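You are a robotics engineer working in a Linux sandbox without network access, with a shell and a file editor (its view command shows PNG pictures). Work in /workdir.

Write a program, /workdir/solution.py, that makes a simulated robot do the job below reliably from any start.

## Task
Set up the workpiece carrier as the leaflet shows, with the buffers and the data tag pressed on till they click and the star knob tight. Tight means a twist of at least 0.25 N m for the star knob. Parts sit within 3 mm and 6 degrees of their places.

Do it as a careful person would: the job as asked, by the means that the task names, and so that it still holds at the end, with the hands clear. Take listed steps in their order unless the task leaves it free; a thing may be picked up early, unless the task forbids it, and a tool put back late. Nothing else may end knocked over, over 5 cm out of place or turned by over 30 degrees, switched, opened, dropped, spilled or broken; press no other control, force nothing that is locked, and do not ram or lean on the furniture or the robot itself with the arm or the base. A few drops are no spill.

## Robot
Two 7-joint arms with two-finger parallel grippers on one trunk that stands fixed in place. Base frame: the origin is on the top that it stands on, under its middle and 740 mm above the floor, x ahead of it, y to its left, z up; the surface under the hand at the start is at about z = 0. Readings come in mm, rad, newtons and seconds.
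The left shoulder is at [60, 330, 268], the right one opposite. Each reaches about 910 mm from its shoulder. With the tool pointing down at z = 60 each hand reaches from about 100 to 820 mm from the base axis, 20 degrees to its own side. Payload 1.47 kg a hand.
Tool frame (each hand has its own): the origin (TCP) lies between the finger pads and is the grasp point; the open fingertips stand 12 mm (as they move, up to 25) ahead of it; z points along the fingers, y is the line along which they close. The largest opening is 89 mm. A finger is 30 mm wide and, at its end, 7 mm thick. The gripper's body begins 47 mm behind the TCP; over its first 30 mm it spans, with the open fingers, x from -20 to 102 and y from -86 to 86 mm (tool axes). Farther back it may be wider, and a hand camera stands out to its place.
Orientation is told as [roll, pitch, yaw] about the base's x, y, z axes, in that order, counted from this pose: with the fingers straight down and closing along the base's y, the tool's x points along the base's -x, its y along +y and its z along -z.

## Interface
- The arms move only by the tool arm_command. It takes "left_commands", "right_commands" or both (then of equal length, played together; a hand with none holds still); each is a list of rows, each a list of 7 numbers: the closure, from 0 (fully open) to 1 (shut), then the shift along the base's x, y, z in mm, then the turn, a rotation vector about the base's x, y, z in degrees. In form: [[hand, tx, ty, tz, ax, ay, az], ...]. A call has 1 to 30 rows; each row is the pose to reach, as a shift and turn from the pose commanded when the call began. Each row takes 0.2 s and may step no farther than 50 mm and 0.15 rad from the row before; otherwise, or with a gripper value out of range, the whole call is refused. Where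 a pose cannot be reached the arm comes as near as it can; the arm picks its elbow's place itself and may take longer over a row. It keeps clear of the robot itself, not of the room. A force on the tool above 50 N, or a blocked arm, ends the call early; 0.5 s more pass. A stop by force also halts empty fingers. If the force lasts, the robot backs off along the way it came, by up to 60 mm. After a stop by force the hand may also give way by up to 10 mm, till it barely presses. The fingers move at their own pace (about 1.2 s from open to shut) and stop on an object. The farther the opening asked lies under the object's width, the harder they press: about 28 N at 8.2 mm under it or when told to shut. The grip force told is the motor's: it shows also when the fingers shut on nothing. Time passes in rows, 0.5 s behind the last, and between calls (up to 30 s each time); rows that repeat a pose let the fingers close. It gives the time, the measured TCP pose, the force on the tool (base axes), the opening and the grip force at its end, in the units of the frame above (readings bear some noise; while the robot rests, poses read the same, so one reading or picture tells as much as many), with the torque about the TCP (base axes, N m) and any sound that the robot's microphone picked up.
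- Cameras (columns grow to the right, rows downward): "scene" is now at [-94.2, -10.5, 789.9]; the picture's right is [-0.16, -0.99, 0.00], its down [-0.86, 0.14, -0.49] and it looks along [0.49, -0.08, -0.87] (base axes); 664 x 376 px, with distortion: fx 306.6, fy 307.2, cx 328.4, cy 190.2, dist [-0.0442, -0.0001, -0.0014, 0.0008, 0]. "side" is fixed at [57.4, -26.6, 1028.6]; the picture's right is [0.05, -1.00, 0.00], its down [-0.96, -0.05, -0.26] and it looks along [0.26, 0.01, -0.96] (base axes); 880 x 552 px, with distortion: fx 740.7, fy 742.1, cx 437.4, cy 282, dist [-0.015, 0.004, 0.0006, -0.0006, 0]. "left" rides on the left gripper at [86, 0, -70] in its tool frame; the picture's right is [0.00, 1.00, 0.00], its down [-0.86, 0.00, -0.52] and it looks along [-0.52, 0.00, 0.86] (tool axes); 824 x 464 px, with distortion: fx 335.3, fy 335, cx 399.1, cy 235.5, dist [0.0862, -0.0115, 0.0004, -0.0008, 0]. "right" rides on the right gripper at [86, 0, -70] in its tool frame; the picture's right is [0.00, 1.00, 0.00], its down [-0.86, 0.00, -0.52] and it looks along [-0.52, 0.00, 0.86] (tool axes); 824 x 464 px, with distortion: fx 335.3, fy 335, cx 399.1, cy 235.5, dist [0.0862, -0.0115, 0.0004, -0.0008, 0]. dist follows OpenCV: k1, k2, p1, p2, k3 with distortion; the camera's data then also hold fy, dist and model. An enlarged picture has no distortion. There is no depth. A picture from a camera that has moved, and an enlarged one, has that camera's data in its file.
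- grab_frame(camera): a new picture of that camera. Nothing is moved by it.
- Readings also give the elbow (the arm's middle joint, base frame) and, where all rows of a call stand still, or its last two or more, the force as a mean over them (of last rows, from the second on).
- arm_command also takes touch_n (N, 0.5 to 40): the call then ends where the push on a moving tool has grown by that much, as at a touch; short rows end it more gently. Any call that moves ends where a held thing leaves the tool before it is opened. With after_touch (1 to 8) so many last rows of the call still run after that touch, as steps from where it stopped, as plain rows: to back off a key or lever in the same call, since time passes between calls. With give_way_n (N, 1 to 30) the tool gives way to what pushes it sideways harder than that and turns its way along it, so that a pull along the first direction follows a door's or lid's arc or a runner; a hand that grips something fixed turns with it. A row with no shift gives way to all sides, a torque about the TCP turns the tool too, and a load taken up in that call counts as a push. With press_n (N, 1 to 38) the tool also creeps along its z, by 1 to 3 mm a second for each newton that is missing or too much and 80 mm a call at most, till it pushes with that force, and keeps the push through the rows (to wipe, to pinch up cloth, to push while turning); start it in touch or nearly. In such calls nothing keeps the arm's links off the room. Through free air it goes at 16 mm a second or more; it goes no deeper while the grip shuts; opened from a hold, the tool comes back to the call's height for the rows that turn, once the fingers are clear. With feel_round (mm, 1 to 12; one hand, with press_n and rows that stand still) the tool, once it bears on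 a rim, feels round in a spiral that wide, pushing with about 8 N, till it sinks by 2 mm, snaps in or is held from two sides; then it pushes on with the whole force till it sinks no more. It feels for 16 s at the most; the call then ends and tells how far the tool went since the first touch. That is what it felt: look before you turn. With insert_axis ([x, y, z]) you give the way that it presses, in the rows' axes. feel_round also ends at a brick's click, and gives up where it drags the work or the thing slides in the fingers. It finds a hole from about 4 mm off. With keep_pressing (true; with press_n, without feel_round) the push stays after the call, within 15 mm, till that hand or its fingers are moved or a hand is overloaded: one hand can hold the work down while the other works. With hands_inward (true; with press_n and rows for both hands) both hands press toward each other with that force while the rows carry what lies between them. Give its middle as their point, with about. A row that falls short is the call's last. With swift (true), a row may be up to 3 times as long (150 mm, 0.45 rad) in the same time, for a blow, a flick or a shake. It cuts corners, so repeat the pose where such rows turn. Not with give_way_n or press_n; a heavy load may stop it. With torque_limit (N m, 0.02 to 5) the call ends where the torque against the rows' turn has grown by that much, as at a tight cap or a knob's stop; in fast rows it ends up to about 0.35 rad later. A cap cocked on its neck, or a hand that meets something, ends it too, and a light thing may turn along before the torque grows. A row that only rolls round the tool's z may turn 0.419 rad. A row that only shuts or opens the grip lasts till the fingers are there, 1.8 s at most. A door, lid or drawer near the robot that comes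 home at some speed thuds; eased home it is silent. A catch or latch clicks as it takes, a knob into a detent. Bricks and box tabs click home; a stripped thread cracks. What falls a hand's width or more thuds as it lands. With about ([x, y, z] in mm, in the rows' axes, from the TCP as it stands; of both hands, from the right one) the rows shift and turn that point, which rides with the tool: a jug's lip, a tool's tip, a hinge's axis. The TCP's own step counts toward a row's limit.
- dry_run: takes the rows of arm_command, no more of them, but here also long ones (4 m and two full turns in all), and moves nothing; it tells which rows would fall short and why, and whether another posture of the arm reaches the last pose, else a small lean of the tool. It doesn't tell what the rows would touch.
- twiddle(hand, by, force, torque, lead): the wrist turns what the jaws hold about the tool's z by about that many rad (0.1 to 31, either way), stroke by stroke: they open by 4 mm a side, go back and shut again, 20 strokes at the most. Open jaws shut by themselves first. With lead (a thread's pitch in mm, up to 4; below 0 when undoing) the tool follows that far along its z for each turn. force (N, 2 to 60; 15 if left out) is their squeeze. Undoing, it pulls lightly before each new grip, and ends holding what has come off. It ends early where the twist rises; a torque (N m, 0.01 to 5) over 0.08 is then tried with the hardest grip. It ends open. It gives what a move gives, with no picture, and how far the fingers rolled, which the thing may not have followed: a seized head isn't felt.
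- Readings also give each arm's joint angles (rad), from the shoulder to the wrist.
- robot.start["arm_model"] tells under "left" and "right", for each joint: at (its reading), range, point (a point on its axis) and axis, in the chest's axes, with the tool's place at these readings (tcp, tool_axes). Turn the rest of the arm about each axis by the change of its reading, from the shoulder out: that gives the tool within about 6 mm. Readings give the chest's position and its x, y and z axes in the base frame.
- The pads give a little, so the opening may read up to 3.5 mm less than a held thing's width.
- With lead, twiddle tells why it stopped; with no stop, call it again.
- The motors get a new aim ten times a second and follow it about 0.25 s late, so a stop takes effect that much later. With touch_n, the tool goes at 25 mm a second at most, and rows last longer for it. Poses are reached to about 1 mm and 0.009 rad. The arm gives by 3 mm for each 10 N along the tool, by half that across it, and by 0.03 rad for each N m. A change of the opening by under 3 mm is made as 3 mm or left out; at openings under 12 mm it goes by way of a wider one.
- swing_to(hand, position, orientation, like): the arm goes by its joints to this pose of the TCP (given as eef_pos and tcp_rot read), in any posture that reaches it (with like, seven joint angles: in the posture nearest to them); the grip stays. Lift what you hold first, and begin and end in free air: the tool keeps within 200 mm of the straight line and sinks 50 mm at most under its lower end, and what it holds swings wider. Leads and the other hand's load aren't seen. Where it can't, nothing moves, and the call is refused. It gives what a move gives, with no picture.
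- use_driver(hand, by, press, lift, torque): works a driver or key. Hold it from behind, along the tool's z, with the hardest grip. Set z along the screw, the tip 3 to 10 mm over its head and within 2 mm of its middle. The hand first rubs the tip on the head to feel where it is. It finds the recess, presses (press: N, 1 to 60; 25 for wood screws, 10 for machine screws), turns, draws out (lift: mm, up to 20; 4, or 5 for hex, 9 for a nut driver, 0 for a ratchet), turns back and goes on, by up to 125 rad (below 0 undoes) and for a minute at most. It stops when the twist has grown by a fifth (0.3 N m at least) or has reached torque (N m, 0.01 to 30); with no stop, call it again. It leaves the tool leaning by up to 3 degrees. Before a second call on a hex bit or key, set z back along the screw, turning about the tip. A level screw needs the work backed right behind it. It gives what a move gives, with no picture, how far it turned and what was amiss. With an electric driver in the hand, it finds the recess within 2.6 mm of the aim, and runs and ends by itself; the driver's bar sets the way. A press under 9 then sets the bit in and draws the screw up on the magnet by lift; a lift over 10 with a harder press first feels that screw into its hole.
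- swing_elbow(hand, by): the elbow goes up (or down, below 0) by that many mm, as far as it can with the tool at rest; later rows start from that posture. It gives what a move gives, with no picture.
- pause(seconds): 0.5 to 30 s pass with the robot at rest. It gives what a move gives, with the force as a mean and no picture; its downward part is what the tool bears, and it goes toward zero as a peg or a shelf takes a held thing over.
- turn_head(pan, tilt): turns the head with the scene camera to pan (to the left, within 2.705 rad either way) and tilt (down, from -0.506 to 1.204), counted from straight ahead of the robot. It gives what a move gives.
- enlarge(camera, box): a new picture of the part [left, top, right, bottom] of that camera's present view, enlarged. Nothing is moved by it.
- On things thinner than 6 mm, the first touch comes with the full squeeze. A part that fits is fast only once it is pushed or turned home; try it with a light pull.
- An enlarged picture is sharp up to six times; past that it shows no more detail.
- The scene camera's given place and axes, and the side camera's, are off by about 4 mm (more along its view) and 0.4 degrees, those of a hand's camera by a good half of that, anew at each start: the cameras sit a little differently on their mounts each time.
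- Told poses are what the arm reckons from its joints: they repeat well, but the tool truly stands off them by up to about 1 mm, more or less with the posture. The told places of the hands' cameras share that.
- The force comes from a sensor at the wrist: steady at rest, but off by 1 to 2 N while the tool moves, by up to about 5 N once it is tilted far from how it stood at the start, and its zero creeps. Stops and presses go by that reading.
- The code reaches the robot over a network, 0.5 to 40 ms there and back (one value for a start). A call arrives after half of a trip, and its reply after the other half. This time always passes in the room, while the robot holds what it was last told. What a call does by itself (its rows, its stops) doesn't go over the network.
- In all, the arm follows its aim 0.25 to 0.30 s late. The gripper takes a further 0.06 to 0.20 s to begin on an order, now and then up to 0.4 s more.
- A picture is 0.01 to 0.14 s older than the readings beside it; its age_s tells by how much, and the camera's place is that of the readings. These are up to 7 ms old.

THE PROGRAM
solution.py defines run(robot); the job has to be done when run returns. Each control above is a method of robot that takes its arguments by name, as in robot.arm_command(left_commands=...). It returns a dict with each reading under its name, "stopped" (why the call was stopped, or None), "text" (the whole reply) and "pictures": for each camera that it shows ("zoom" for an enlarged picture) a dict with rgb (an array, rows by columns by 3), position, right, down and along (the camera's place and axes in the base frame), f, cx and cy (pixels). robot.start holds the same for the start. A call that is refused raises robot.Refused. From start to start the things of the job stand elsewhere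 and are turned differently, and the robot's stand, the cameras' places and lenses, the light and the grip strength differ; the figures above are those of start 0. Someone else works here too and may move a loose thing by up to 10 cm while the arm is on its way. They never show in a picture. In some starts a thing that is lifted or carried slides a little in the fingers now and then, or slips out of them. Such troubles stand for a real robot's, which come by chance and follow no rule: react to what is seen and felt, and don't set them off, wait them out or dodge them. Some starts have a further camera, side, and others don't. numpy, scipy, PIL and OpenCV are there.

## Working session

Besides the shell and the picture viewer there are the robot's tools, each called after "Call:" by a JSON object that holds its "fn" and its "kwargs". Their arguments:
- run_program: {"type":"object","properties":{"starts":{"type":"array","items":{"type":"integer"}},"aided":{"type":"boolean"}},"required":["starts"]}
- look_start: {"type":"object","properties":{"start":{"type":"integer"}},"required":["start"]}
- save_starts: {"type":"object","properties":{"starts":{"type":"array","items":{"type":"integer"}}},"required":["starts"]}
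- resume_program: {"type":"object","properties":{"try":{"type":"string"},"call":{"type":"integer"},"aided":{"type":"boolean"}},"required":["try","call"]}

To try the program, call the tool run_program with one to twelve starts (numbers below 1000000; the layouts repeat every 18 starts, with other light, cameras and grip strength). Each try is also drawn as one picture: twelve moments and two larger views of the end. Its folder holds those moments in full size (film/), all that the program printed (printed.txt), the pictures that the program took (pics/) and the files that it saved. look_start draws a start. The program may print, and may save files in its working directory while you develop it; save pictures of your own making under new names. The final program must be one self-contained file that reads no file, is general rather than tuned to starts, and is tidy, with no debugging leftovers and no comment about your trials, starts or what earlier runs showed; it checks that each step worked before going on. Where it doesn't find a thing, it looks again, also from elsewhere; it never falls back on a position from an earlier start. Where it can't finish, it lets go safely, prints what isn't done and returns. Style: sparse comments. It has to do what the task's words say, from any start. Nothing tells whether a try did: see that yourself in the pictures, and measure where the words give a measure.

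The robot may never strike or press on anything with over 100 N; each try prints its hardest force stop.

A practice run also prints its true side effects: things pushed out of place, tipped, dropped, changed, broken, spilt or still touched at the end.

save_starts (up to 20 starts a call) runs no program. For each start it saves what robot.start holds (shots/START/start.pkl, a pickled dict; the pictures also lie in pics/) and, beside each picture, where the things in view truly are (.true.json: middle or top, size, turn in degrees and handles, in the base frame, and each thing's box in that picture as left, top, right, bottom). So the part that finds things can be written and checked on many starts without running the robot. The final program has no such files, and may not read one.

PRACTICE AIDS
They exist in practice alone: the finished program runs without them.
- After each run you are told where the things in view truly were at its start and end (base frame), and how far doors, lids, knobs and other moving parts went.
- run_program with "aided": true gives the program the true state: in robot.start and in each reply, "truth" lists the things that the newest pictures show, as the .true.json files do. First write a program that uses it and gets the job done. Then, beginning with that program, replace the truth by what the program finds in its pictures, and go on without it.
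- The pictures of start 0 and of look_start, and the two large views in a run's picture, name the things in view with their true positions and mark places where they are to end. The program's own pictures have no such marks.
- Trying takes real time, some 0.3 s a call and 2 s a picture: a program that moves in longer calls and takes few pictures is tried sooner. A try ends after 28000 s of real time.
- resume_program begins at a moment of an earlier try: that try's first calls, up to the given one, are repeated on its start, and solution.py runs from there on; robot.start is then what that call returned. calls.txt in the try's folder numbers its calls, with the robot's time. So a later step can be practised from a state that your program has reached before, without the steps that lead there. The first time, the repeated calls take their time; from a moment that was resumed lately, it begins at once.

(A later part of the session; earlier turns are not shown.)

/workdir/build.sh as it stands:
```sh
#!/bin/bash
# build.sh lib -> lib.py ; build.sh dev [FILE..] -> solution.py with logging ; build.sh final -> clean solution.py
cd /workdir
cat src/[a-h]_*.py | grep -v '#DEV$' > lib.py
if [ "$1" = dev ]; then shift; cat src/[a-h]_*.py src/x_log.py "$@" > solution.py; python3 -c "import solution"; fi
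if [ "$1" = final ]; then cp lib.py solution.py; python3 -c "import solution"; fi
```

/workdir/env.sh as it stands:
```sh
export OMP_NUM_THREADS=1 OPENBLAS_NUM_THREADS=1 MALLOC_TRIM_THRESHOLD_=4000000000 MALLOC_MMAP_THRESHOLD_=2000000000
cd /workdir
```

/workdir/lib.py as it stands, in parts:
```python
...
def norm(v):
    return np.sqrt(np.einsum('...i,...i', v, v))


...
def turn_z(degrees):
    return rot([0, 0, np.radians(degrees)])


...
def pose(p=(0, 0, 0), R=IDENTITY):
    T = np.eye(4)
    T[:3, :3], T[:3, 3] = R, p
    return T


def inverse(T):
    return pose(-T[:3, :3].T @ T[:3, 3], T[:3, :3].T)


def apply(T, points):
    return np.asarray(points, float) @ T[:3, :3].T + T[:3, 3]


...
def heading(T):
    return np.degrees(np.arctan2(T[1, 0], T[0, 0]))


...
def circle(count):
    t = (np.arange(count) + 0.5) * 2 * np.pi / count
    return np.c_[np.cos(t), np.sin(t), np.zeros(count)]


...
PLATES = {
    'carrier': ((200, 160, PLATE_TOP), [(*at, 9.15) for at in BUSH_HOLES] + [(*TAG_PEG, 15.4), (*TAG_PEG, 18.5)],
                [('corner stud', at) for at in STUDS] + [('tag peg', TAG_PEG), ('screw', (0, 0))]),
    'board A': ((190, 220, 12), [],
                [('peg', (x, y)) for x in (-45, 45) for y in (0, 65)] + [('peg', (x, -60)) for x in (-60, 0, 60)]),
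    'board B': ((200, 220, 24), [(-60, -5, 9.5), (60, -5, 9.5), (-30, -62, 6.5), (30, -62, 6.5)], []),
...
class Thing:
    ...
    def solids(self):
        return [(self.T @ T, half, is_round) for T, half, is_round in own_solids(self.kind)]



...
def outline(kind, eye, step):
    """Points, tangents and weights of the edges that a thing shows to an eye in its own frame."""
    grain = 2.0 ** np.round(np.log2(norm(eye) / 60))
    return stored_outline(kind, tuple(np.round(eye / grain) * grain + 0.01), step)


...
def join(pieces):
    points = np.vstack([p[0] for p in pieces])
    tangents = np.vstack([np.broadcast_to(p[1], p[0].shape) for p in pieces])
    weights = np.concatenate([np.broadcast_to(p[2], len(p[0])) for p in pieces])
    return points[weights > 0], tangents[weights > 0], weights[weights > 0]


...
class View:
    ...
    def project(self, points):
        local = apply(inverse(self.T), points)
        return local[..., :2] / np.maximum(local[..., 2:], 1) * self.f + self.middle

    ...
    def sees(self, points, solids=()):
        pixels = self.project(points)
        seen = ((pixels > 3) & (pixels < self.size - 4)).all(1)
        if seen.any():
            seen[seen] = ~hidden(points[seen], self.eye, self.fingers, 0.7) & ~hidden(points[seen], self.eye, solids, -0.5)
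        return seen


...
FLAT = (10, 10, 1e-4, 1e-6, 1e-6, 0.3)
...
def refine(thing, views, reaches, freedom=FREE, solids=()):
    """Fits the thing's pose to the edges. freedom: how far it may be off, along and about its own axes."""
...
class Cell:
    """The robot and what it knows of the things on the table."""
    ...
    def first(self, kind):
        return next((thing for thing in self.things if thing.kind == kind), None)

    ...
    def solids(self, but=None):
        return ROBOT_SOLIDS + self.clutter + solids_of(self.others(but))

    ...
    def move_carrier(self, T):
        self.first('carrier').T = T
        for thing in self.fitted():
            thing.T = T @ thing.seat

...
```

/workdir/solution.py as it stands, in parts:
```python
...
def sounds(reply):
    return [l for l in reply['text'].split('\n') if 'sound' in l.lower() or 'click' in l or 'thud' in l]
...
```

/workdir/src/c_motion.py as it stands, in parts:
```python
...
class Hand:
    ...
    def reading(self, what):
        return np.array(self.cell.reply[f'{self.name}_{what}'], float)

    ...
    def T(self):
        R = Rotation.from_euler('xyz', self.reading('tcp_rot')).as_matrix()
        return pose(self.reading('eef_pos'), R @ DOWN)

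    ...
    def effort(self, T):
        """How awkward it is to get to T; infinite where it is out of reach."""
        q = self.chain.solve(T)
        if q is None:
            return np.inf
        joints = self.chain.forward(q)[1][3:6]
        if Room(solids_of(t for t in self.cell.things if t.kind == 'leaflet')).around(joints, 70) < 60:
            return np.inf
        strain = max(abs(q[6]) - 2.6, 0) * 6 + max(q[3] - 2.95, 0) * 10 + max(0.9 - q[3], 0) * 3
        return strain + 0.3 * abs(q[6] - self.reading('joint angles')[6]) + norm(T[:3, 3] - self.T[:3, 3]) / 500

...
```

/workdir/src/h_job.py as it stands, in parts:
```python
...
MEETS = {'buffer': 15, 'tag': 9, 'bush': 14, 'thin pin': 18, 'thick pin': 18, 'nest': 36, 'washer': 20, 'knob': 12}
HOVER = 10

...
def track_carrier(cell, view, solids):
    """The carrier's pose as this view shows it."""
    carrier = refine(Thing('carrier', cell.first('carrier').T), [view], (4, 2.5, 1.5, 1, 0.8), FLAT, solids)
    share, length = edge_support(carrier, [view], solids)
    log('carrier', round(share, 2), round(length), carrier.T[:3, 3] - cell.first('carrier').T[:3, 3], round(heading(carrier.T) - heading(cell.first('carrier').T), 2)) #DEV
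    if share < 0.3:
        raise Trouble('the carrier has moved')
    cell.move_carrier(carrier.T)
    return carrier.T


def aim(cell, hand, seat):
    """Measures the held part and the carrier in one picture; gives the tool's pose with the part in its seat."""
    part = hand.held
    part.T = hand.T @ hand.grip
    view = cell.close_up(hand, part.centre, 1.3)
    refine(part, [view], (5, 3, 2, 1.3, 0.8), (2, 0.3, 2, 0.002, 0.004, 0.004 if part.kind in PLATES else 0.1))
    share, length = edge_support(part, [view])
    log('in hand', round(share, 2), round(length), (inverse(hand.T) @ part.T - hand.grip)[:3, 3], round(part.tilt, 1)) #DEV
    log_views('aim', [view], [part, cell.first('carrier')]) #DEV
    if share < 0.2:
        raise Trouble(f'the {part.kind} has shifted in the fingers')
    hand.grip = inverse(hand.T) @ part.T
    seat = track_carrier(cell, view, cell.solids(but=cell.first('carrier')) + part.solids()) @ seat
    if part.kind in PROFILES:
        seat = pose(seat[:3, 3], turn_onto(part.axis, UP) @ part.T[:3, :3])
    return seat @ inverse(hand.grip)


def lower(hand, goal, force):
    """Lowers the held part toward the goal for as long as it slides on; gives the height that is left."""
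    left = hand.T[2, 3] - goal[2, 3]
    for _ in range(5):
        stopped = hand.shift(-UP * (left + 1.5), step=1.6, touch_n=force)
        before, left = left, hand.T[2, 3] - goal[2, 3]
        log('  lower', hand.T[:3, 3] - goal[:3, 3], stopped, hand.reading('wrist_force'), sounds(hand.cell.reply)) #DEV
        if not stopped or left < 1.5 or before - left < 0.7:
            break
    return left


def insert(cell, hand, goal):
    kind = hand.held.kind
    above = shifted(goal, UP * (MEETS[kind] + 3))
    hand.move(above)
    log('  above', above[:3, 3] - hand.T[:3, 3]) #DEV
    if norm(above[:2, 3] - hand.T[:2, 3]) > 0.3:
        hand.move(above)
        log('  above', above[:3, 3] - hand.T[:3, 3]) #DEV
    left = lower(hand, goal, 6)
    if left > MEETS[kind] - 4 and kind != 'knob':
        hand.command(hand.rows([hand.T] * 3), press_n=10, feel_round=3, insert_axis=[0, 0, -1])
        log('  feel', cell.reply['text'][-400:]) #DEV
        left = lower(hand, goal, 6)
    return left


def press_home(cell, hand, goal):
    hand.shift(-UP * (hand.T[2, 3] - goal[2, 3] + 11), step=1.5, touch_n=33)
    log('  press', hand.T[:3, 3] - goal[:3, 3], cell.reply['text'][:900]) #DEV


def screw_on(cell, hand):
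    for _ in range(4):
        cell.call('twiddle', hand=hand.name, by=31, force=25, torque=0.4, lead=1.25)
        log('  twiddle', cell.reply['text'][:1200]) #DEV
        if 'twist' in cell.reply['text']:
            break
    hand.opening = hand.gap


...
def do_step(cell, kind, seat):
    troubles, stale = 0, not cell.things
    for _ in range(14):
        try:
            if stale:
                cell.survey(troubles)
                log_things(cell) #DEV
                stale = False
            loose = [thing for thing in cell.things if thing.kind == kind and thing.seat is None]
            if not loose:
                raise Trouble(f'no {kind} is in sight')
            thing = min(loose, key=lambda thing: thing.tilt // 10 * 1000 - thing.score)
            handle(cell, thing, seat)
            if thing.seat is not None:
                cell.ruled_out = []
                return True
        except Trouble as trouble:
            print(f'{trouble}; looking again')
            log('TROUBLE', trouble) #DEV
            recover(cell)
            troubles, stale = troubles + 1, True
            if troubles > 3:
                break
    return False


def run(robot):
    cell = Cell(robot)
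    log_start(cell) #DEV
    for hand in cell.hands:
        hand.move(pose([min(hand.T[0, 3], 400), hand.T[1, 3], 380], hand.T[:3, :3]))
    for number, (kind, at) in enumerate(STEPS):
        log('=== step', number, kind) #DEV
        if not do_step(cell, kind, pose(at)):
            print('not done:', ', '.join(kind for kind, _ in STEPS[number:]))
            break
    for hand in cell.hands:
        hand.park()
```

```bash
cd /workdir; cut -c1-700 runs/009_start20/log.txt; ls runs/009_start20 | head -50; cat /tmp/t5.out
```

```text
   2.5 === step 0 buffer
  69.3    thing nest [ 386.21 -285.07   38.34] 0 -90 0.94
  69.3    thing carrier [340.19 -17.78  10.  ] 0 161 0.87
  69.3    thing board B [ 321.13 -285.23   12.  ] 0 -90 0.9
  69.3    thing board A [334.56 250.61   6.  ] 0 -97 0.6
  69.3    thing leaflet [483.66 -38.36 132.5 ] 0 -90 0.0
  69.3    thing knob [260.1  174.74  26.31] 1 24 108.3
  69.3    thing tag [282.22 318.56  20.2 ] 13 -57 112.12
  69.3    thing bush [ 309.03 -398.87   11.69] 3 -1 58.41
  69.3    thing bush [ 445.83 -312.72   12.27] 1 0 57.27
  69.3    thing buffer [328.59 173.82  22.55] 0 1 134.2
  69.3    thing buffer [441.7  161.19  19.04] 36 -31 128.56
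  69.3    thing buffer [418.75 328.44  22.91] 0 0 110.16
  69.3    thing buffer [340.7  295.44  22.7 ] 0 1 90.44
  69.3    thing thick pin [ 309.94 -173.32   27.62] 1 -3 80.68
  69.3    thing thin pin [ 198.45 -317.12   27.3 ] 0 -2 57.48
  69.3    thing washer [275.01 258.56  16.16] 1 1 48.23
  93.7 inspect buffer [328.59 173.82  22.55] 2 [('buffer', 0, 132), ('buffer', 0, 131), ('buffer', 179, 112), ('buffer', 179, 112)]
  93.7 plan left 1.39 lean 0 width 38 48 final True path True [-0. -0. -1.] [240.   -51.14  48.37]
  97.3 pregrasp 0.93 237 [0.03 0.37 0.2 ]
  97.3   shift [0.15 0.18 0.38] [328.62 173.84  22.89] 0.0
  99.9   down [ 0.32 -0.26  0.06] None [-0.1  0.1 -0.3]
 101.9   shut 35.1 38 [-0.2  0.2  0.1] 24.8
 105.7 in hand 0.8 166 [-2.56  0.03  1.2 ] 0.0
 105.7 carrier 0.7 477 [1.01 3.23 0.  ] 0.32
 106.6   above [-0.65 -0.29 -0.39]
 107.4   above [-0.45 -0.29 -0.39]
 109.2   lower [-1.15 -0.31 12.69] stopped in row 6 (left hand): the force on the tool changed by as much as was asked; the commanded pose now lies on the row's line, as far along as the tool got [-0.8  0.  -0.3] []
 110.3   lower [-1.05 -0.41 12.59] stopped in row 3 (left hand): the force on the tool changed by as much as was asked; the commanded pose now lies on the row's line, as far along as the tool got [-0.8  0.2 -0.1] []
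 113.7   feel .9, -296.9, 526.0] / left joints allow a turn about the tool's z of: [3.491, -3.316] / the left tool went since the first touch: [-1.0, 0.6, -11.8] / chest position: [-0.1, -0.2, 268.0] / chest axes: [[1.0, 0.0, 0.0], [0.0, 1.0, 0.0], [0.0, 0.0, 1.0]] / head pan, tilt: [-0.087, 1.054] / stopped in row 3 (left hand): it sank and bears again, or is held from two sides; the commanded pose is now the measured one
 114.9   lower [-2.25 -0.11  0.69] stopped in row 2 (left hand): the force on the tool changed by as much as was asked; the commanded pose now lies on the row's line, as far along as the tool got [-0.3  0.3  0.7] []
 117.1   press [-2.25 -0.61 -0.81] time: 117.1 / left_eef_pos: [239.4, -51.2, 49.0] / left_tcp_rot: [0.0, 0.005, 1.765] / left_wrist_force: [-5.4, 11.4, 26.7] / left_wrist_torque: [0.22, 0.16, -0.06] / left_finger_gap: 36.9 / left_gripper_force: 28.4 / left_joint angles: [0.578, 0.195, 0.538, 2.428, -0.19, 0.548, -0.106] / left_elbow: [129.8, 252.1, 547.0] / right_eef_pos: [299.7, -470.4, 339.8] / right_tcp_rot: [0.0, -0.002, 2.62] / right_wrist_force: [0.1, -0.1, -0.3] / right_wrist_torque: [0.01, 0.02, 0.0] / right_finger_gap: 88.8 / right_gripper_force: 0.1 / right_joint angles: [-0.284, -0.695, -0.164, 2.307, -0.105, 1.524, 0.117] / right_elbow: [-83.9, -296.9, 526.0] / left joints allow
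 119.9 carrier 0.75 524 [-0.59 -1.11  0.  ] -0.22
 119.9 seat buffer 0.86 [-0.94 -0.27 -0.54] 0.0
 119.9 === step 1 buffer
 125.2 inspect buffer [418.75 328.44  22.91] 2 [('buffer', 0, 135), ('buffer', 1, 135), ('buffer', 180, 113), ('buffer', 179, 113)]
 125.2 plan left 2.06 lean 0 width 38 48 final True path True [ 0. -0. -1.] [ 399.53 -103.31   48.37]
 128.6 pregrasp 0.93 237 [-0.45 -0.51 -0.58]
 128.6   shift [-0.02 -0.2   0.02] [419.25 328.64  23.39] 0.0
 131.7   down [0.05 0.24 0.16] None [ 0.1 -0.2 -0.4]
 133.6   shut 34.8 38 [-0.1 -0.2  0. ] 24.2
 138.2 in hand 0.89 178 [-1.12 -0.32  0.85] 0.3
 138.2 carrier 0.76 371 [-1.16  0.8   0.  ] -0.24
 139.1   above [-0.09 -0.18  0.75]
 142.1   lower [ 0.29 -1.52  1.55] None [-0.3 -3.2  2.6] []
 144.5   press [ 0.39 -2.32 -1.15] time: 144.5 / left_eef_pos: [398.3, -106.3, 48.2] / left_tcp_rot: [0.002, -0.002, 1.77] / left_wrist_force: [-7.4, 5.9, 23.6] / left_wrist_torque: [0.16, 0.15, 0.06] / left_finger_gap: 37.2 / left_gripper_force: 27.3 / left_joint angles: [0.553, 0.552, 0.393, 1.885, -0.293, 0.763, -0.265] / left_elbow: [214.9, 211.1, 492.0] / right_eef_pos: [299.6, -470.4, 339.9] / right_tcp_rot: [0.0, -0.002, 2.62] / right_wrist_force: [-0.2, 0.1, -0.3] / right_wrist_torque: [-0.03, -0.02, 0.01] / right_finger_gap: 88.8 / right_gripper_force: 0.1 / right_joint angles: [-0.284, -0.695, -0.164, 2.307, -0.105, 1.524, 0.117] / right_elbow: [-83.9, -296.9, 526.0] / left joints 
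 147.1 carrier 0.76 369 [-0.4  -0.65  0.  ] 0.08
 147.1 seat buffer 0.79 [ 0.24 -0.06 -1.32] 0.0
 147.1 === step 2 buffer
 151.8 inspect buffer [340.7  295.44  22.7 ] 2 [('buffer', 0, 127), ('buffer', 0, 127), ('buffer', 179, 108), ('buffer', 179, 108)]
 151.8 plan left 1.64 lean 0 width 38 48 final True path True [ 0.  0. -1.] [439.3   17.72  48.37]
 154.3 pregrasp 0.94 237 [-0.92 -0.49 -0.96]
 154.3   shift [-0.06 -0.19  0.48] [340.87 295.62  23.72] 0.0
 156.9   down [-0.03 -0.28  0.69] None [-0.4  0.2  0.1]
 158.9   shut 35.1 38 [-0.3  0.   0.4] 24.5
 162.7 in hand 0.88 180 [-1.61 -0.16  1.83] 0.3
 162.7 carrier 0.82 394 [-0.12 -1.64  0.  ] 0.37
 163.6   above [-0.2  -0.27  0.11]
 164.4   above [-0.2  -0.37  0.01]
 167.7   lower [ 0.2  -0.23  1.19] stopped in row 13 (left hand): the force on the tool changed by as much as was asked; the commanded pose now lies on the row's line, as far along as the tool got [-0.1  0.2  0.3] []
 170.1   press [ 0.6  -0.93 -1.51] time: 170.1 / left_eef_pos: [440.1, 14.3, 48.4] / left_tcp_rot: [-0.003, 0.0, 2.022] / left_wrist_force: [-8.3, 6.9, 21.2] / left_wrist_torque: [0.12, 0.19, 0.01] / left_finger_gap: 38.1 / left_gripper_force: 27.5 / left_joint angles: [0.326, 0.384, 0.374, 2.142, -0.234, 0.653, -0.258] / left_elbow: [201.0, 262.1, 521.1] / right_eef_pos: [299.6, -470.4, 339.8] / right_tcp_rot: [0.0, -0.002, 2.62] / right_wrist_force: [0.1, -0.2, -0.6] / right_wrist_torque: [0.01, 0.02, 0.0] / right_finger_gap: 88.8 / right_gripper_force: 0.1 / right_joint angles: [-0.284, -0.695, -0.164, 2.307, -0.105, 1.524, 0.117] / right_elbow: [-83.9, -296.9, 526.0] / left joints allow 
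 172.7 carrier 0.78 400 [ 0.67 -0.49  0.  ] 0.12
 172.7 seat buffer 0.75 [ 0.47  0.16 -0.55] 0.0
 172.7 === step 3 buffer
 176.7 inspect buffer [441.7  161.19  19.04] 2 [('buffer', 36, 129), ('buffer', 36, 129), ('buffer', 36, 129), ('buffer', 143, 116)]
 176.7 plan left 4.34 lean -20 width 38 48 final True path True [-0.27  0.1  -0.96] [270.48  76.1   47.44]
 186.2 pregrasp 0.92 237 [ 0.81 -0.47 -0.62]
 186.2   shift [ 0.73 -0.44 -0.87] [442.13 160.96  19.92] 36.1
 188.9   down [-0.06 -0.31  0.47] None [-0.1 -0.6 -0.2]
 190.9   shut 34.8 38 [ 0.1 -0.4  0.1] 24.3
 195.1 in hand 0.87 174 [-0.77  0.64  0.86] 0.2
 195.1 carrier 0.62 145 [ 1.72 -2.74  0.  ] -1.67
 196.0   above [-0.28 -0.25 -0.25]
 196.8   above [-0.18 -0.35 -0.35]
 198.4   lower [-0.22 -0.35 14.45] stopped in row 5 (left hand): the force on the tool changed by as much as was asked; the commanded pose now lies on the row's line, as far along as the tool got [-0.9  0.7 -0.1] []
 199.4   lower [-0.12 -0.45 14.15] stopped in row 3 (left hand): the force on the tool changed by as much as was asked; the commanded pose now lies on the row's line, as far along as the tool got [ 0.   0.3 -0.3] []
 204.0   feel joints allow a turn about the tool's z of: [1.396, 0.0] / the left tool went since the first touch: [-10.4, 11.3, -14.6] / chest position: [-0.1, -0.2, 268.0] / chest axes: [[1.0, 0.0, 0.0], [0.0, 1.0, 0.0], [0.0, 0.0, 1.0]] / head pan, tilt: [-0.087, 1.054] / heard: snap / stops so far: 1 / stopped in row 3 (left hand): the arm was blocked (arm near the robot's body); the commanded pose is now the measured one
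 205.1   lower [-10.32  10.75  -0.55] stopped in row 1 (left hand): the force on the tool changed by as much as was asked; the commanded pose now lies on the row's line, as far along as the tool got [-0.4  0.6  0.3] []
 208.5   press [-10.12  11.25  -0.75] time: 208.5 / left_eef_pos: [263.7, 86.1, 47.1] / left_tcp_rot: [0.003, -0.381, -0.585] / left_wrist_force: [-4.0, 4.6, 1.7] / left_wrist_torque: [-0.16, -0.07, -0.03] / left_finger_gap: 36.9 / left_gripper_force: 27.8 / left_joint angles: [0.742, -0.133, -0.082, 2.892, -1.503, 0.042, -1.571] / left_elbow: [73.0, 324.0, 564.9] / right_eef_pos: [299.7, -470.4, 339.7] / right_tcp_rot: [0.0, -0.002, 2.62] / right_wrist_force: [0.4, 0.1, -0.4] / right_wrist_torque: [-0.04, 0.06, 0.0] / right_finger_gap: 88.8 / right_gripper_force: 0.0 / right_joint angles: [-0.284, -0.695, -0.164, 2.307, -0.105, 1.524, 0.117] / right_elbow: [-83.9, -296.9, 526.0] / left join
 211.5 carrier 0.14 425 [-3.1   0.52  0.  ] -0.52
 211.5 TROUBLE the carrier has moved
 250.8    thing nest [ 385.97 -285.41   38.55] 0 -90 0.93
 250.8    thing carrier [332.69  -8.36  10.  ] 0 161 0.74
 250.8    thing board B [ 321.07 -285.58   12.  ] 0 -90 0.93
 250.8    thing board A [334.96 249.83   6.  ] 0 -97 0.65
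 250.8    thing buffer [232.47 -41.62  30.  ] 0 161 134.2
 250.8    thing buffer [391.37 -96.16  30.  ] 0 161 110.16
 250.8    thing buffer [432.92  24.9   30.  ] 0 161 90.44
 250.8    thing leaflet [484.44 -38.64 132.5 ] 0 -91 0.0
 250.8    thing knob [260.71 174.17  25.68] 1 24 101.13
 250.8    thing tag [283.81 317.59  18.94] 6 119 113.42
 250.8    thing bush [ 445.31 -313.21   11.96] 4 58 60.5
 250.8    thing bush [ 308.64 -399.87   11.2 ] 5 60 58.93
 250.8    thing buffer [273.75  79.37  30.  ] 0 -1 111.59
 250.8    thing thick pin [ 309.89 -173.94   28.61] 0 -2 64.73
 250.8    thing thin pin [ 198.58 -317.32   27.31] 0 4 51.29
 250.8    thing washer [275.3  257.52  16.99] 6 -3 37.54
 281.0 inspect buffer [273.75  79.37  30.  ] 2 [('buffer', 0, 147), ('buffer', 0, 147), ('buffer', 180, 127), ('buffer', 180, 127)]
 281.0 plan left 1.14 lean 0 width 38 48 final True path True [-0. -0. -1.] [274.02  79.45  48.37]
 284.7 pregrasp 0.93 237 [-0.12  0.45  0.39]
 284.7   shift [0.02 0.07 0.11] [272.93  80.23  30.43] 0.0
 288.2   down [0.73 0.53 0.11] None [-0.1 -0.3 -0.2]
 290.1   shut 37.5 38 [ 0.  -0.4 -0.2] 26.9
 293.2 in hand 0.7 180 [-0.02  0.01 -0.52] 0.4
 293.2 carrier 0.3 153 [1.17 3.51 0.  ] 2.12
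 293.2 TROUBLE the carrier has moved
 326.9    thing nest [ 385.76 -285.79   39.11] 0 -90 0.95
 326.9    thing carrier [332.15 -11.42  10.  ] 0 159 0.73
 326.9    thing board B [ 320.86 -285.95   12.  ] 0 -90 0.94
 326.9    thing board A [334.99 251.64   6.  ] 0 -98 0.64
 326.9    thing buffer [230.98 -41.69  30.  ] 0 159 134.2
 326.9    thing buffer [ 388.18 -100.93   30.  ] 0 159 110.16
 326.9    thing buffer [433.32  18.84  30.  ] 0 159 90.44
 326.9    thing leaflet [482.5  -36.92 132.5 ] 0 -91 0.0
 326.9    thing knob [261.07 176.54  29.39] 7 -95 63.11
 326.9    thing tag [283.08 318.54  22.49] 7 -4 111.83
 326.9    thing bush [ 309.5  -399.35   13.33] 4 -122 60.59
 326.9    thing bush [ 444.85 -313.14   12.94] 6 -63 55.32
 326.9    thing buffer [275.73  77.09  29.5 ] 1 -2 83.13
 326.9    thing thick pin [ 309.67 -173.25   26.37] 0 1 65.84
 326.9    thing thin pin [ 198.26 -317.4    28.48] 2 -1 60.07
 326.9    thing washer [275.78 259.63  18.98] 6 -125 45.23
 362.1 inspect buffer [275.73  77.09  29.5 ] 2 [('buffer', 0, 147), ('buffer', 0, 147), ('buffer', 180, 126), ('buffer', 180, 126)]
 362.1 plan left 1.14 lean 0 width 38 48 final True path True [-0. -0. -1.] [276.12  78.09  48.37]
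 366.3 pregrasp 0.93 237 [-0.12  0.28 -0.07]
 366.3   shift [0.01 0.07 0.09] [275.3   78.29  30.91] 0.0
 369.0   down [ 0.6   0.39 -0.41] None [-0.1 -0.1 -0.4]
 370.8   shut 37.2 38 [-0.2  0.2 -0.3] 26.4
 372.8 in hand 0.72 177 [ 0.08 -0.18 -0.41] 0.3
 372.8 carrier 0.3 154 [1.59 4.43 0.  ] 2.63
 372.8 TROUBLE the carrier has moved
 409.7    thing nest [ 386.13 -285.01   39.26] 0 -90 0.94
 409.7    thing carrier [331.67 -13.88  10.  ] 0 158 0.74
 409.7    thing board B [ 321.22 -285.24   12.  ] 0 -90 0.94
 409.7    thing board A [334.85 250.78   6.  ] 0 -98 0.64
 409.7    thing buffer [229.82 -41.81  30.  ] 0 158 134.2
 409.7    thing buffer [ 385.62 -104.66   30.  ] 0 158 110.16
 409.7    thing buffer [433.51  14.04  30.  ] 0 158 90.44
 409.7    thing leaflet [482.7  -38.88 132.5 ] 0 -91 0.0
 409.7    thing knob [260.45 174.41  25.65] 1 24 117.71
 409.7    thing tag [283.74 318.57  17.72] 1 0 104.07
 409.7    thing bush [ 310.01 -398.44   12.35] 4 -180 56.73
 409.7    thing bush [ 445.32 -312.19   13.53] 4 -1 45.91
 409.7    thing buffer [277.66  77.25  29.22] 1 0 100.2
 409.7    thing thick pin [ 310.39 -173.71   28.58] 1 -6 75.46
 409.7    thing thin pin [ 198.75 -316.92   28.59] 1 2 58.69
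 409.7    thing washer [275.58 259.2   14.55] 1 1 34.58
 444.9 inspect buffer [277.66  77.25  29.22] 2 [('buffer', 0, 124), ('buffer', 0, 124), ('buffer', 179, 106), ('buffer', 179, 106)]
 444.9 plan left 1.15 lean 0 width 38 48 final True path True [-0.  0. -1.] [277.71  76.89  48.37]
 449.2 pregrasp 0.93 237 [-0.39  0.55 -1.43]
 449.2   shift [ 0.04 -0.02 -0.12] [277.49  77.12  32.38] 0.0
 452.2   down [-0.61 -0.58  0.26] None [-0.2  0.  -0.5]
 453.9   shut 38.1 38 [-2.9 -0.1  1.5] 27.4
 456.2 in hand 0.74 183 [ 0.01 -0.34  1.55] 0.6
 456.2 carrier 0.23 144 [3.19 4.92 0.  ] 3.22
 456.2 TROUBLE the carrier has moved
calls.txt
film
film.png
log.txt
o001_inspect_buffer.jpg
o002_inspect_buffer.jpg
o003_pregrasp_buffer.jpg
o004_aim_buffer.jpg
o005_seat_buffer.jpg
o006_inspect_buffer.jpg
o007_inspect_buffer.jpg
o008_pregrasp_buffer.jpg
o009_aim_buffer.jpg
o010_seat_buffer.jpg
o011_inspect_buffer.jpg
o012_inspect_buffer.jpg
o013_pregrasp_buffer.jpg
o014_aim_buffer.jpg
o015_seat_buffer.jpg
o016_inspect_buffer.jpg
o017_inspect_buffer.jpg
o018_pregrasp_buffer.jpg
o019_aim_buffer.jpg
o020_inspect_buffer.jpg
o021_inspect_buffer.jpg
o022_pregrasp_buffer.jpg
o023_aim_buffer.jpg
o024_inspect_buffer.jpg
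o025_inspect_buffer.jpg
o026_pregrasp_buffer.jpg
o027_aim_buffer.jpg
o028_inspect_buffer.jpg
o029_inspect_buffer.jpg
o030_pregrasp_buffer.jpg
o031_aim_buffer.jpg
pics
printed.txt
solution.py
18
   thick pin 3s t89 NONE
19
   bush 2s t69>[r c13.1 w28+10 b60 lean-24 [140.  -1.]] t0>[l c2.5 w28+10 b0 lean0 seat]
   washer 1s t44>[l c4.9 w31+10 b0 lean44 seat]
20
   buffer 5s t36>[l c5.2 w38+10 b-30 lean12 seat]
   washer 1s t0>[l c3.6 w31+10 b0 lean0 seat]
21
   bush 1s t0>[r c3.8 w28+10 b-10 lean-9 seat]
   bush 2s t69>[r c8.9 w28+10 b40 lean-30 [ 440. -417.]] t0>[r c2.2 w28+10 b0 lean0 seat]
   thick pin 1s t89 NONE
   washer 1s t0>[r c10.3 w31+10 b0 lean0 seat]
   knob 2s t0>[l c7.7 w38+10 b-20 lean-19 [126. 160.]] t0>[r c6.1 w38+10 b0 lean0 seat]
11
   tag 37s t89>[l c20.0 w30+9 b-90 lean-14 [398. -64.]] t89>[r c19.1 w30+9 b-90 lean0 [400. -80.]] t89>[r c19.3 w30+9 b-90 lean0 [400. -80.]] t89>[r c19.3 w30+9 b-90 lean0 [400. -80.]] t89>[r c19.3 w30+9 b-90 lean0 [400. -80.]]
   bush 2s t67>[r c8.1 w28+10 b40 lean-27 [400. -92.]] t0>[r c2.4 w28+10 b0 lean0 seat]
   thick pin 1s t89>[r c7.6 w16+10 b-40 lean51 seat]
   washer 1s t44>[l c4.6 w31+10 b0 lean44 seat]
   knob 7s t179>[l c15.2 w18+10 b150 lean-29 [400.  89.]] t89>[l c8.9 w38+10 b60 lean-29 [400.  76.]] t0>[l c1.7 w38+10 b0 lean0 seat]
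22
   bush 6s t121>[r c17.1 w28+10 b120 lean-7 [ 395. -428.]] t89>[r c10.3 w28+10 b60 lean-29 [ 390. -437.]] t0>[r c2.3 w28+10 b0 lean0 seat]
   bush 6s t179 NONE
   thin pin 4s t90 NONE
   thick pin 1s t89>[r c9.7 w16+5 b-40 lean51 seat]
   washer 1s t43>[l c4.2 w31+10 b0 lean43 seat]
23
   buffer 4s t25>[l c3.9 w38+10 b-20 lean7 seat]
   tag 1s t0>[l c3.9 w30+9 b-10 lean-10 seat]
   bush 0s t0>[r c3.7 w28+10 b-10 lean-9 seat]
   washer 2s t0>[l c10.9 w31+10 b-20 lean-20 [ 436. -180.]] t0>[r c2.4 w31+10 b0 lean0 seat]
   knob 1s t0>[r c7.7 w38+10 b0 lean0 seat]
25
   tag 1s t0>[l c3.6 w30+9 b-10 lean-10 seat]
   washer 1s t40>[l c4.2 w31+10 b0 lean40 seat]
24
   bush 7s t179 NONE
   thin pin 2s t89>[r c9.1 w12+10 b-30 lean60 seat]
   washer 1s t0>[l c4.1 w31+10 b0 lean0 seat]
26
   bush 1s t0>[r c3.7 w28+10 b-10 lean-9 seat]
   bush 7s t179 NONE
   thick pin 3s t89>[r c10.5 w16+10 b-30 lean60 seat]
   washer 1s t45>[l c4.4 w31+10 b0 lean45 seat]
   knob 15s t179>[l c15.1 w18+10 b150 lean-30 [165. -15.]] t89>[r c9.5 w38+10 b60 lean-29 [230. -86.]] t0>[r c1.7 w38+10 b0 lean0 seat]
27
   thin pin 28s t89>[r c23.2 w22+10 b-110 lean-24 [420. -77.]] t89>[r c19.3 w22+10 b-90 lean0 [420. -77.]] t89>[r c19.3 w22+10 b-90 lean0 [420. -77.]] t89>[r c19.3 w22+10 b-90 lean0 [420. -77.]] t89>[r c19.3 w22+10 b-90 lean0 [420. -77.]]
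   thick pin 1s t89>[r c7.7 w16+10 b-30 lean60 seat]
   nest 0s t0>[r c4.7 w48+10 b-10 lean-9 seat]
   washer 1s t0>[l c4.4 w31+10 b0 lean0 seat]
28
   buffer 5s t26>[l c4.0 w38+10 b-20 lean10 seat]
   buffer 6s t27>[l c4.0 w38+10 b-20 lean10 seat]
   bush 15s t68>[r c20.3 w28+10 b-80 lean-16 [140.  29.]] t89>[l c9.0 w28+10 b60 lean-29 [149. -24.]] t0>[r c2.3 w28+10 b0 lean0 seat]
   thick pin 2s t0>[r c4.2 w16+10 b-30 lean-29 seat]
   knob 4s t56>[l c8.2 w38+10 b50 lean-13 [147. -28.]] t0>[r c1.7 w38+10 b0 lean0 seat]
30
   thick pin 26s t89>[r c19.3 w22+10 b80 lean-10 [140.  41.]] t89>[l c19.2 w22+10 b-90 lean0 [140. -43.]] t89>[l c9.4 w16+5 b-40 lean51 seat]
   knob 1s t0>[r c7.5 w38+10 b0 lean0 seat]
32
   buffer 1s t0>[l c3.8 w38+10 b-20 lean-19 seat]
   bush 5s t179 NONE
   bush 7s t179 NONE
   thick pin 1s t89>[r c8.8 w16+5 b-40 lean51 seat]
   knob 2s t63>[l c12.0 w38+10 b-30 lean35 [449. 425.]] t0>[l c1.7 w38+10 b0 lean0 seat]
31
   thin pin 30s t89>[r c20.1 w22+10 b90 lean0 [399. -58.]] t89>[r c19.5 w22+10 b-90 lean0 [401. -62.]] t89>[r c19.5 w22+10 b90 lean0 [399. -58.]] t89>[r c19.5 w22+10 b-90 lean0 [401. -62.]] t89>[r c19.5 w22+10 b90 lean0 [399. -58.]]
   thick pin 4s t89>[r c21.8 w22+10 b-110 lean-20 [408. -73.]] t89>[r c6.4 w16+10 b-40 lean49 seat]
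33
   tag 13s t89>[l c19.3 w30+9 b80 lean-10 [442.  83.]] t89>[l c10.6 w30+9 b60 lean-29 [433.  69.]] t0>[l c1.7 w30+9 b0 lean0 seat]
   bush 3s t89>[r c9.6 w28+10 b60 lean-30 [187. -92.]] t0>[r c2.3 w28+10 b0 lean0 seat]
   thin pin 1s t89>[r c8.1 w12+10 b-30 lean61 seat]
   washer 1s t42>[l c4.1 w31+10 b0 lean42 seat]
34
   tag 1s t0>[l c3.9 w30+9 b-10 lean-10 seat]
   bush 5s t179 NONE
   thin pin 1s t89>[r c7.1 w12+10 b-30 lean61 seat]
   washer 2s t0>[r c9.6 w31+10 b0 lean0 seat]
   knob 2s t0>[r c6.7 w38+10 b0 lean0 seat]
35
   bush 2s t0>[r c3.7 w28+10 b-10 lean-10 seat]
```

```bash
cd /workdir && . env.sh && cat mont.py; head -c 1500 runs/009_start20/calls.txt; echo; grep -n -i "heard" runs/009_start20/log.txt | sed 's/.*heard/heard/' | cut -c1-100; ls runs/009_start20/pics | head -8; cat /tmp/t5.out | tail -3
```

```text
import sys, cv2, numpy as np
def mont(files, cols, out, scale=1.0, crop=None):
    ims=[]
    for f in files:
        im=cv2.imread(f) if isinstance(f,str) else f
        if im is None: continue
        if crop: im=im[crop[1]:crop[3],crop[0]:crop[2]]
        im=cv2.resize(im,None,fx=scale,fy=scale,interpolation=cv2.INTER_AREA if scale<1 else cv2.INTER_CUBIC)
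        if isinstance(f,str): cv2.putText(im,f[-28:],(3,14),0,0.45,(0,255,255),1)
        ims.append(im)
    h=max(i.shape[0] for i in ims); w=max(i.shape[1] for i in ims)
    rows=(len(ims)+cols-1)//cols
    M=np.zeros((rows*h,cols*w,3),np.uint8)
    for k,i in enumerate(ims):
        M[k//cols*h:k//cols*h+i.shape[0],k%cols*w:k%cols*w+i.shape[1]]=i
    cv2.imwrite(out,M)
if __name__=='__main__':
    mont(sys.argv[4:],int(sys.argv[1]),sys.argv[3],float(sys.argv[2]))
1 1.3 s arm_command
2 2.5 s arm_command
3 6.2 s swing_to
4 6.3 s enlarge
5 6.3 s dry_run
6 11.1 s arm_command
7 13.1 s arm_command
8 13.1 s enlarge
9 13.3 s dry_run
10 18.1 s arm_command
11 20.3 s arm_command
12 24.1 s swing_to
13 24.1 s enlarge
14 24.2 s dry_run
15 29.0 s arm_command
16 31.0 s arm_command
17 31.0 s enlarge
18 31.1 s dry_run
19 35.9 s arm_command
20 38.1 s arm_command
21 47.9 s dry_run
22 51.1 s arm_command
23 51.1 s enlarge
24 51.2 s dry_run
25 54.5 s arm_command
26 54.6 s enlarge
27 54.6 s dry_run
28 58.8 s arm_command
29 58.8 s dry_run
30 61.8 s arm_command
31 61.8 s enlarge
32 61.9 s dry_run
33 65.3 s arm_command
34 65.3 s enlarge
35 65.3 s dry_run
36 69.3 s arm_command
37 89.6 s dry_run
38 91.8 s arm_command
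39 91.8 s enlarge
40 91.9 s dry_run
41 93.7 s arm_command
42 93.7 s enlarge
43 95.5 s dry_run
44 97.3 s arm_command
45 97.3 s enlarge
46 98.2 s arm_command
47 99.9 s arm_command
48 101.9 s arm_command
49 103.1 s arm_command
50 103.1 s dry_run
51 105.7 s arm_command
52 105.7 s enlarge
53 106.6 s arm_command
54 107.4 s arm_command
55 109.2 s arm_command
56 110.3 s arm_command
57 113.7 s arm_command
58 114.9 s arm_command
59 117.1 s arm_command
60 118.7 s arm_command
61 119.9 s arm_command
62 119.9 s enlarge
63 120.2 s dry_run
64 122.8 s arm_command
65 122.8 s enlarge
66 122.9 s dry_run
67 125.2 s arm_command
68 125.2 s enlarge
69 126.7 s dry_run
70 128.6 s arm_command
71 128.6 s enlarge
72 129.9 s arm_command
73 131.7 s arm_command
74 133.6 s arm_comma
heard: snap
heard: snap
heard: snap
heard: snap / stops so far: 1 / stopped in row 3 (left hand): the arm was blocked (arm near the robo
000_left.json
000_left.png
000_right.json
000_right.png
000_scene.json
000_scene.png
000_side.json
000_side.png
   knob 2s t0>[r c6.7 w38+10 b0 lean0 seat]
35
   bush 2s t0>[r c3.7 w28+10 b-10 lean-10 seat]
```

View /workdir/runs/009_start20/o004_aim_buffer.jpg

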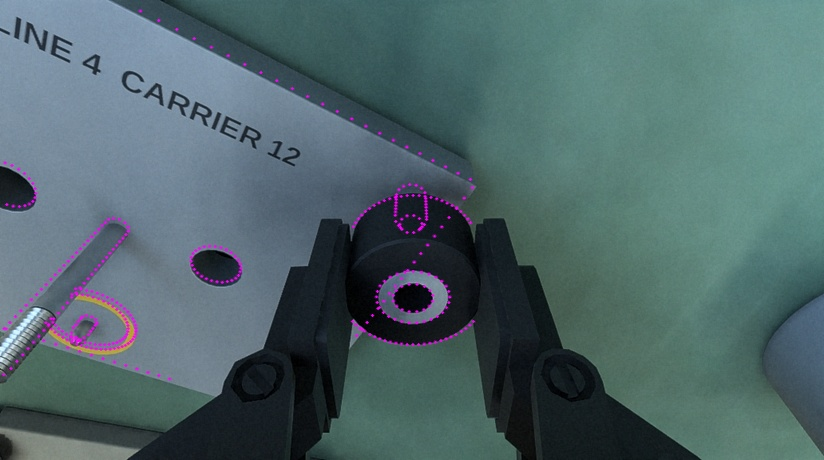

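View /workdir/runs/009_start20/o019_aim_buffer.jpg

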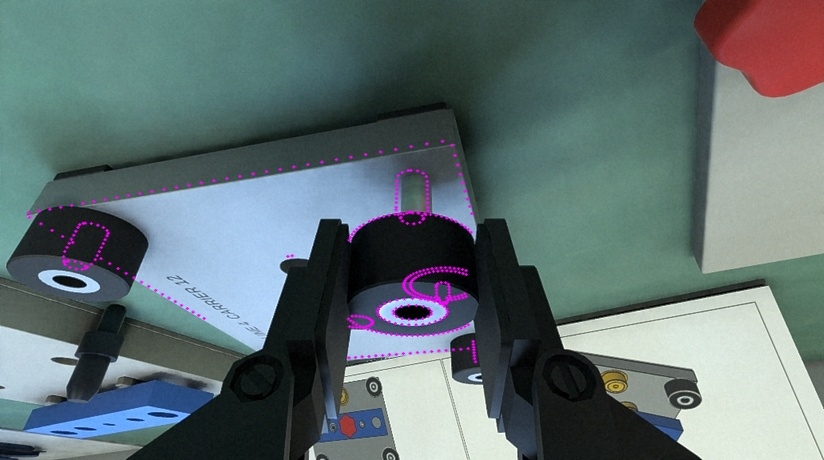

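```bash
cd /workdir && ls runs/009_start20/pics | sed -n '9,60p' | tr '\n' ' '; cat runs/009_start20/pics/052_zoom.json; df -h . | tail -1; du -sh runs/009_start20; grep -n "press" runs/009_start20/log.txt | head -1 | cut -c600-1400
```

```text
005_zoom.json 005_zoom.png 010_zoom.json 010_zoom.png 016_zoom.json 016_zoom.png 021_zoom.json 021_zoom.png 029_zoom.json 029_zoom.png 033_zoom.json 033_zoom.png 039_zoom.json 039_zoom.png 042_zoom.json 042_zoom.png 049_zoom.json 049_zoom.png 052_zoom.json 052_zoom.png 056_zoom.json 056_zoom.png 064_zoom.json 064_zoom.png 077_zoom.json 077_zoom.png 080_zoom.json 080_zoom.png 083_zoom.json 083_zoom.png 087_zoom.json 087_zoom.png 095_zoom.json 095_zoom.png 102_zoom.json 102_zoom.png 106_zoom.json 106_zoom.png 109_zoom.json 109_zoom.png 112_zoom.json 112_zoom.png 120_zoom.json 120_zoom.png 128_zoom.json 128_zoom.png 131_zoom.json 131_zoom.png 135_zoom.json 135_zoom.png 139_zoom.json 139_zoom.png {"position": [427.4, 74.4, 251.9], "right": [-0.7093, -0.7049, 0.0018], "down": [-0.6011, 0.6062, 0.5208], "along": [-0.3682, 0.3683, -0.8537], "f": 870.6, "cx": 415.4, "cy": 226.0, "age_s": 0.114}/dev/vda        252G  2.2G   79G   3% /
36M	runs/009_start20
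, -0.695, -0.164, 2.307, -0.105, 1.524, 0.117] / right_elbow: [-83.9, -296.9, 526.0] / left joints allow a turn about the tool's z of: [3.491, -3.316] / chest position: [-0.1, -0.2, 268.0] / chest axes: [[1.0, 0.0, 0.0002], [0.0, 1.0, 0.0], [-0.0002, 0.0, 1.0]] / head pan, tilt: [-0.087, 1.054] / heard: snap
```

```bash
cd /workdir && . env.sh
cat > src/x_log.py <<'E'

import time as _time, pickle as _pickle
_LOG = dict(cell=None, n=0, v=0, t0=_time.time())
np.set_printoptions(precision=2, suppress=True, linewidth=200)
def log(*a):
    c = _LOG['cell']
    with open('log.txt', 'a') as f:
        print('%6.1f' % (c.reply['time'] if c else 0), *[x if not isinstance(x, str) else x.replace('\n', ' / ') for x in a], file=f)
def log_start(cell):
    _LOG['cell'] = cell
def _state(cell):
    return dict(things=[(t.kind, t.T, t.score, t.seat) for t in cell.things], clutter=cell.clutter,
                hands=[dict(mount=h.mount, mat=h.mat, opening=h.opening, grip=h.grip, held=h.held and cell.things.index(h.held)) for h in cell.hands],
                reply={k: v for k, v in cell.reply.items() if k != 'pictures'})
def log_step(cell, number):
    s = _state(cell); s['bare'] = cell.bare; s['start'] = {k: v for k, v in cell.robot.start.items() if k != 'pictures'}
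    _pickle.dump(s, open('state%02d.pkl' % number, 'wb'))
def log_things(cell):
    log('   things', '; '.join('%s %d,%d,%d t%d s%.0f' % (t.kind, *t.centre, t.tilt, t.score * (100 if t.kind in PLATES else 1)) for t in cell.things if t.seat is None))
def log_views(tag, views, things, centre=None):
    for view in views:
        im = np.ascontiguousarray(view.rgb[..., ::-1]).copy()
        for t in things:
            pts = apply(t.T, outline(t.kind, apply(inverse(t.T), view.eye), 2.0)[0]); pts = pts[view.sees(pts)]
            for u in view.project(pts): cv2.circle(im, tuple(np.round(u * 16).astype(int).tolist()), 14, (255, 0, 255), -1, cv2.LINE_AA, 4)
        cv2.imwrite('o%03d_%s_%s.jpg' % (view.n, tag, things[0].kind.replace(' ', '')), im)
_call, _picture = Cell.call, Cell.picture
def _logged_call(self, name, **a):
    r = _call(self, name, **a)
    side = 'left' if 'left_commands' in a or a.get('hand') == 'left' else 'right'
    opts = {k: v for k, v in a.items() if k not in ('left_commands', 'right_commands', 'hand', 'like', 'position', 'orientation')}
    extra = [l for l in r['text'].split('\n') if not l.startswith(('time', 'left_', 'right_', 'chest', 'head', 'left joints', 'right joints'))]
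    with open('trace.txt', 'a') as f:
        print('%6.1f' % r['time'], name[:7], side[0], len(a.get(side + '_commands', ())), opts, np.array(r[side + '_eef_pos']), 'F', np.array(r[side + '_wrist_force']), 'gap', r[side + '_finger_gap'],
              'q', np.round(r[side + '_joint angles'], 1), ' / '.join(extra), file=f)
    return r
def _logged_picture(self, hand, box):
    view = _picture(self, hand, box)
    _LOG['v'] += 1; view.n = _LOG['v']
    s = _state(self); s.update(hand=hand.name, T=hand.T, gap=hand.gap, told=view.told, f=view.f, middle=view.middle, png=cv2.imencode('.png', view.rgb)[1])
    _pickle.dump(s, open('v%03d.pkl' % view.n, 'wb'))
    return view
Cell.call, Cell.picture = _logged_call, _logged_picture
E
python3 - <<'E'
def sub(p,a,b,n=1):
    s=open(p).read(); assert a in s,(p,a); open(p,'w').write(s.replace(a,b) if n==0 else s.replace(a,b,n))
sub('src/c_motion.py',"max(0.9 - q[3], 0) * 3\n","max(0.9 - q[3], 0) * 3 + max(0.45 - q[5], 0) * 10\n")
sub('src/c_motion.py',"max(q[3] - 2.95, 0) * 10","max(q[3] - 2.8, 0) * 10")
p='src/h_job.py'
sub(p,"""    carrier = refine(Thing('carrier', cell.first('carrier').T), [view], (4, 2.5, 1.5, 1, 0.8), FLAT, solids)
""","""    carrier = refine(Thing('carrier', cell.first('carrier').T), [view], (5, 3.5, 2.5, 1.5, 1, 0.8), (1.5, 1.5, 0.7, 0.0015, 0.0015, 0.01), solids)
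""")
sub(p,"""    cell.move_carrier(carrier.T)
    return carrier.T""","""    cell.move_carrier(pose(carrier.T[:3, 3] * [1, 1, 0], turn_z(heading(carrier.T))))
    return carrier.T""")
sub(p,"log('carrier', round(share, 2)","log('carrier', view.n, round(share, 2)")
sub(p,"    log_views('aim', [view], [part, cell.first('carrier')]) #DEV\n","")
sub(p,"""    seat = track_carrier(cell, view, cell.solids(but=cell.first('carrier')) + part.solids()) @ seat
""","""    carrier = track_carrier(cell, view, cell.solids(but=cell.first('carrier')) + part.solids())
    log_views('aim', [view], [part, Thing('carrier', carrier)]) #DEV
    seat = carrier @ seat
""")
sub(p,"(2, 0.3, 2, 0.002","(2, 0.7, 2, 0.002")
sub(p,"stopped, hand.reading('wrist_force'), sounds(hand.cell.reply))","bool(stopped))")
sub(p,"log('  feel', cell.reply['text'][-400:])","log('  feel', hand.T[:3, 3] - goal[:3, 3], cell.reply['stopped'])")
sub(p,"goal[:3, 3], cell.reply['text'][:900])","goal[:3, 3], 'snap' in cell.reply['text'], hand.reading('wrist_force'))")
sub(p,"log('  twiddle', cell.reply['text'][:1200])","log('  twiddle', hand.T[:3, 3], cell.reply['stopped'])")
sub(p,"log('=== step', number, kind) #DEV","log('=== step', number, kind); log_step(cell, number) #DEV")
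sub(p,"HOVER = 10","HOVER = 18")
sub(p,"""                stale = False
""","""                stale = False
                home = cell.first('carrier').T @ seat
                for thing in cell.things:
                    if thing.kind == kind and thing.tilt < 10 and norm(thing.T[:3, 3] - home[:3, 3]) < 4:
                        thing.T, thing.seat = home, seat
                        return True
""")
sub(p,"if troubles > 3:","if troubles > 1:")
E
./build.sh dev
```

```text
(no output)
```

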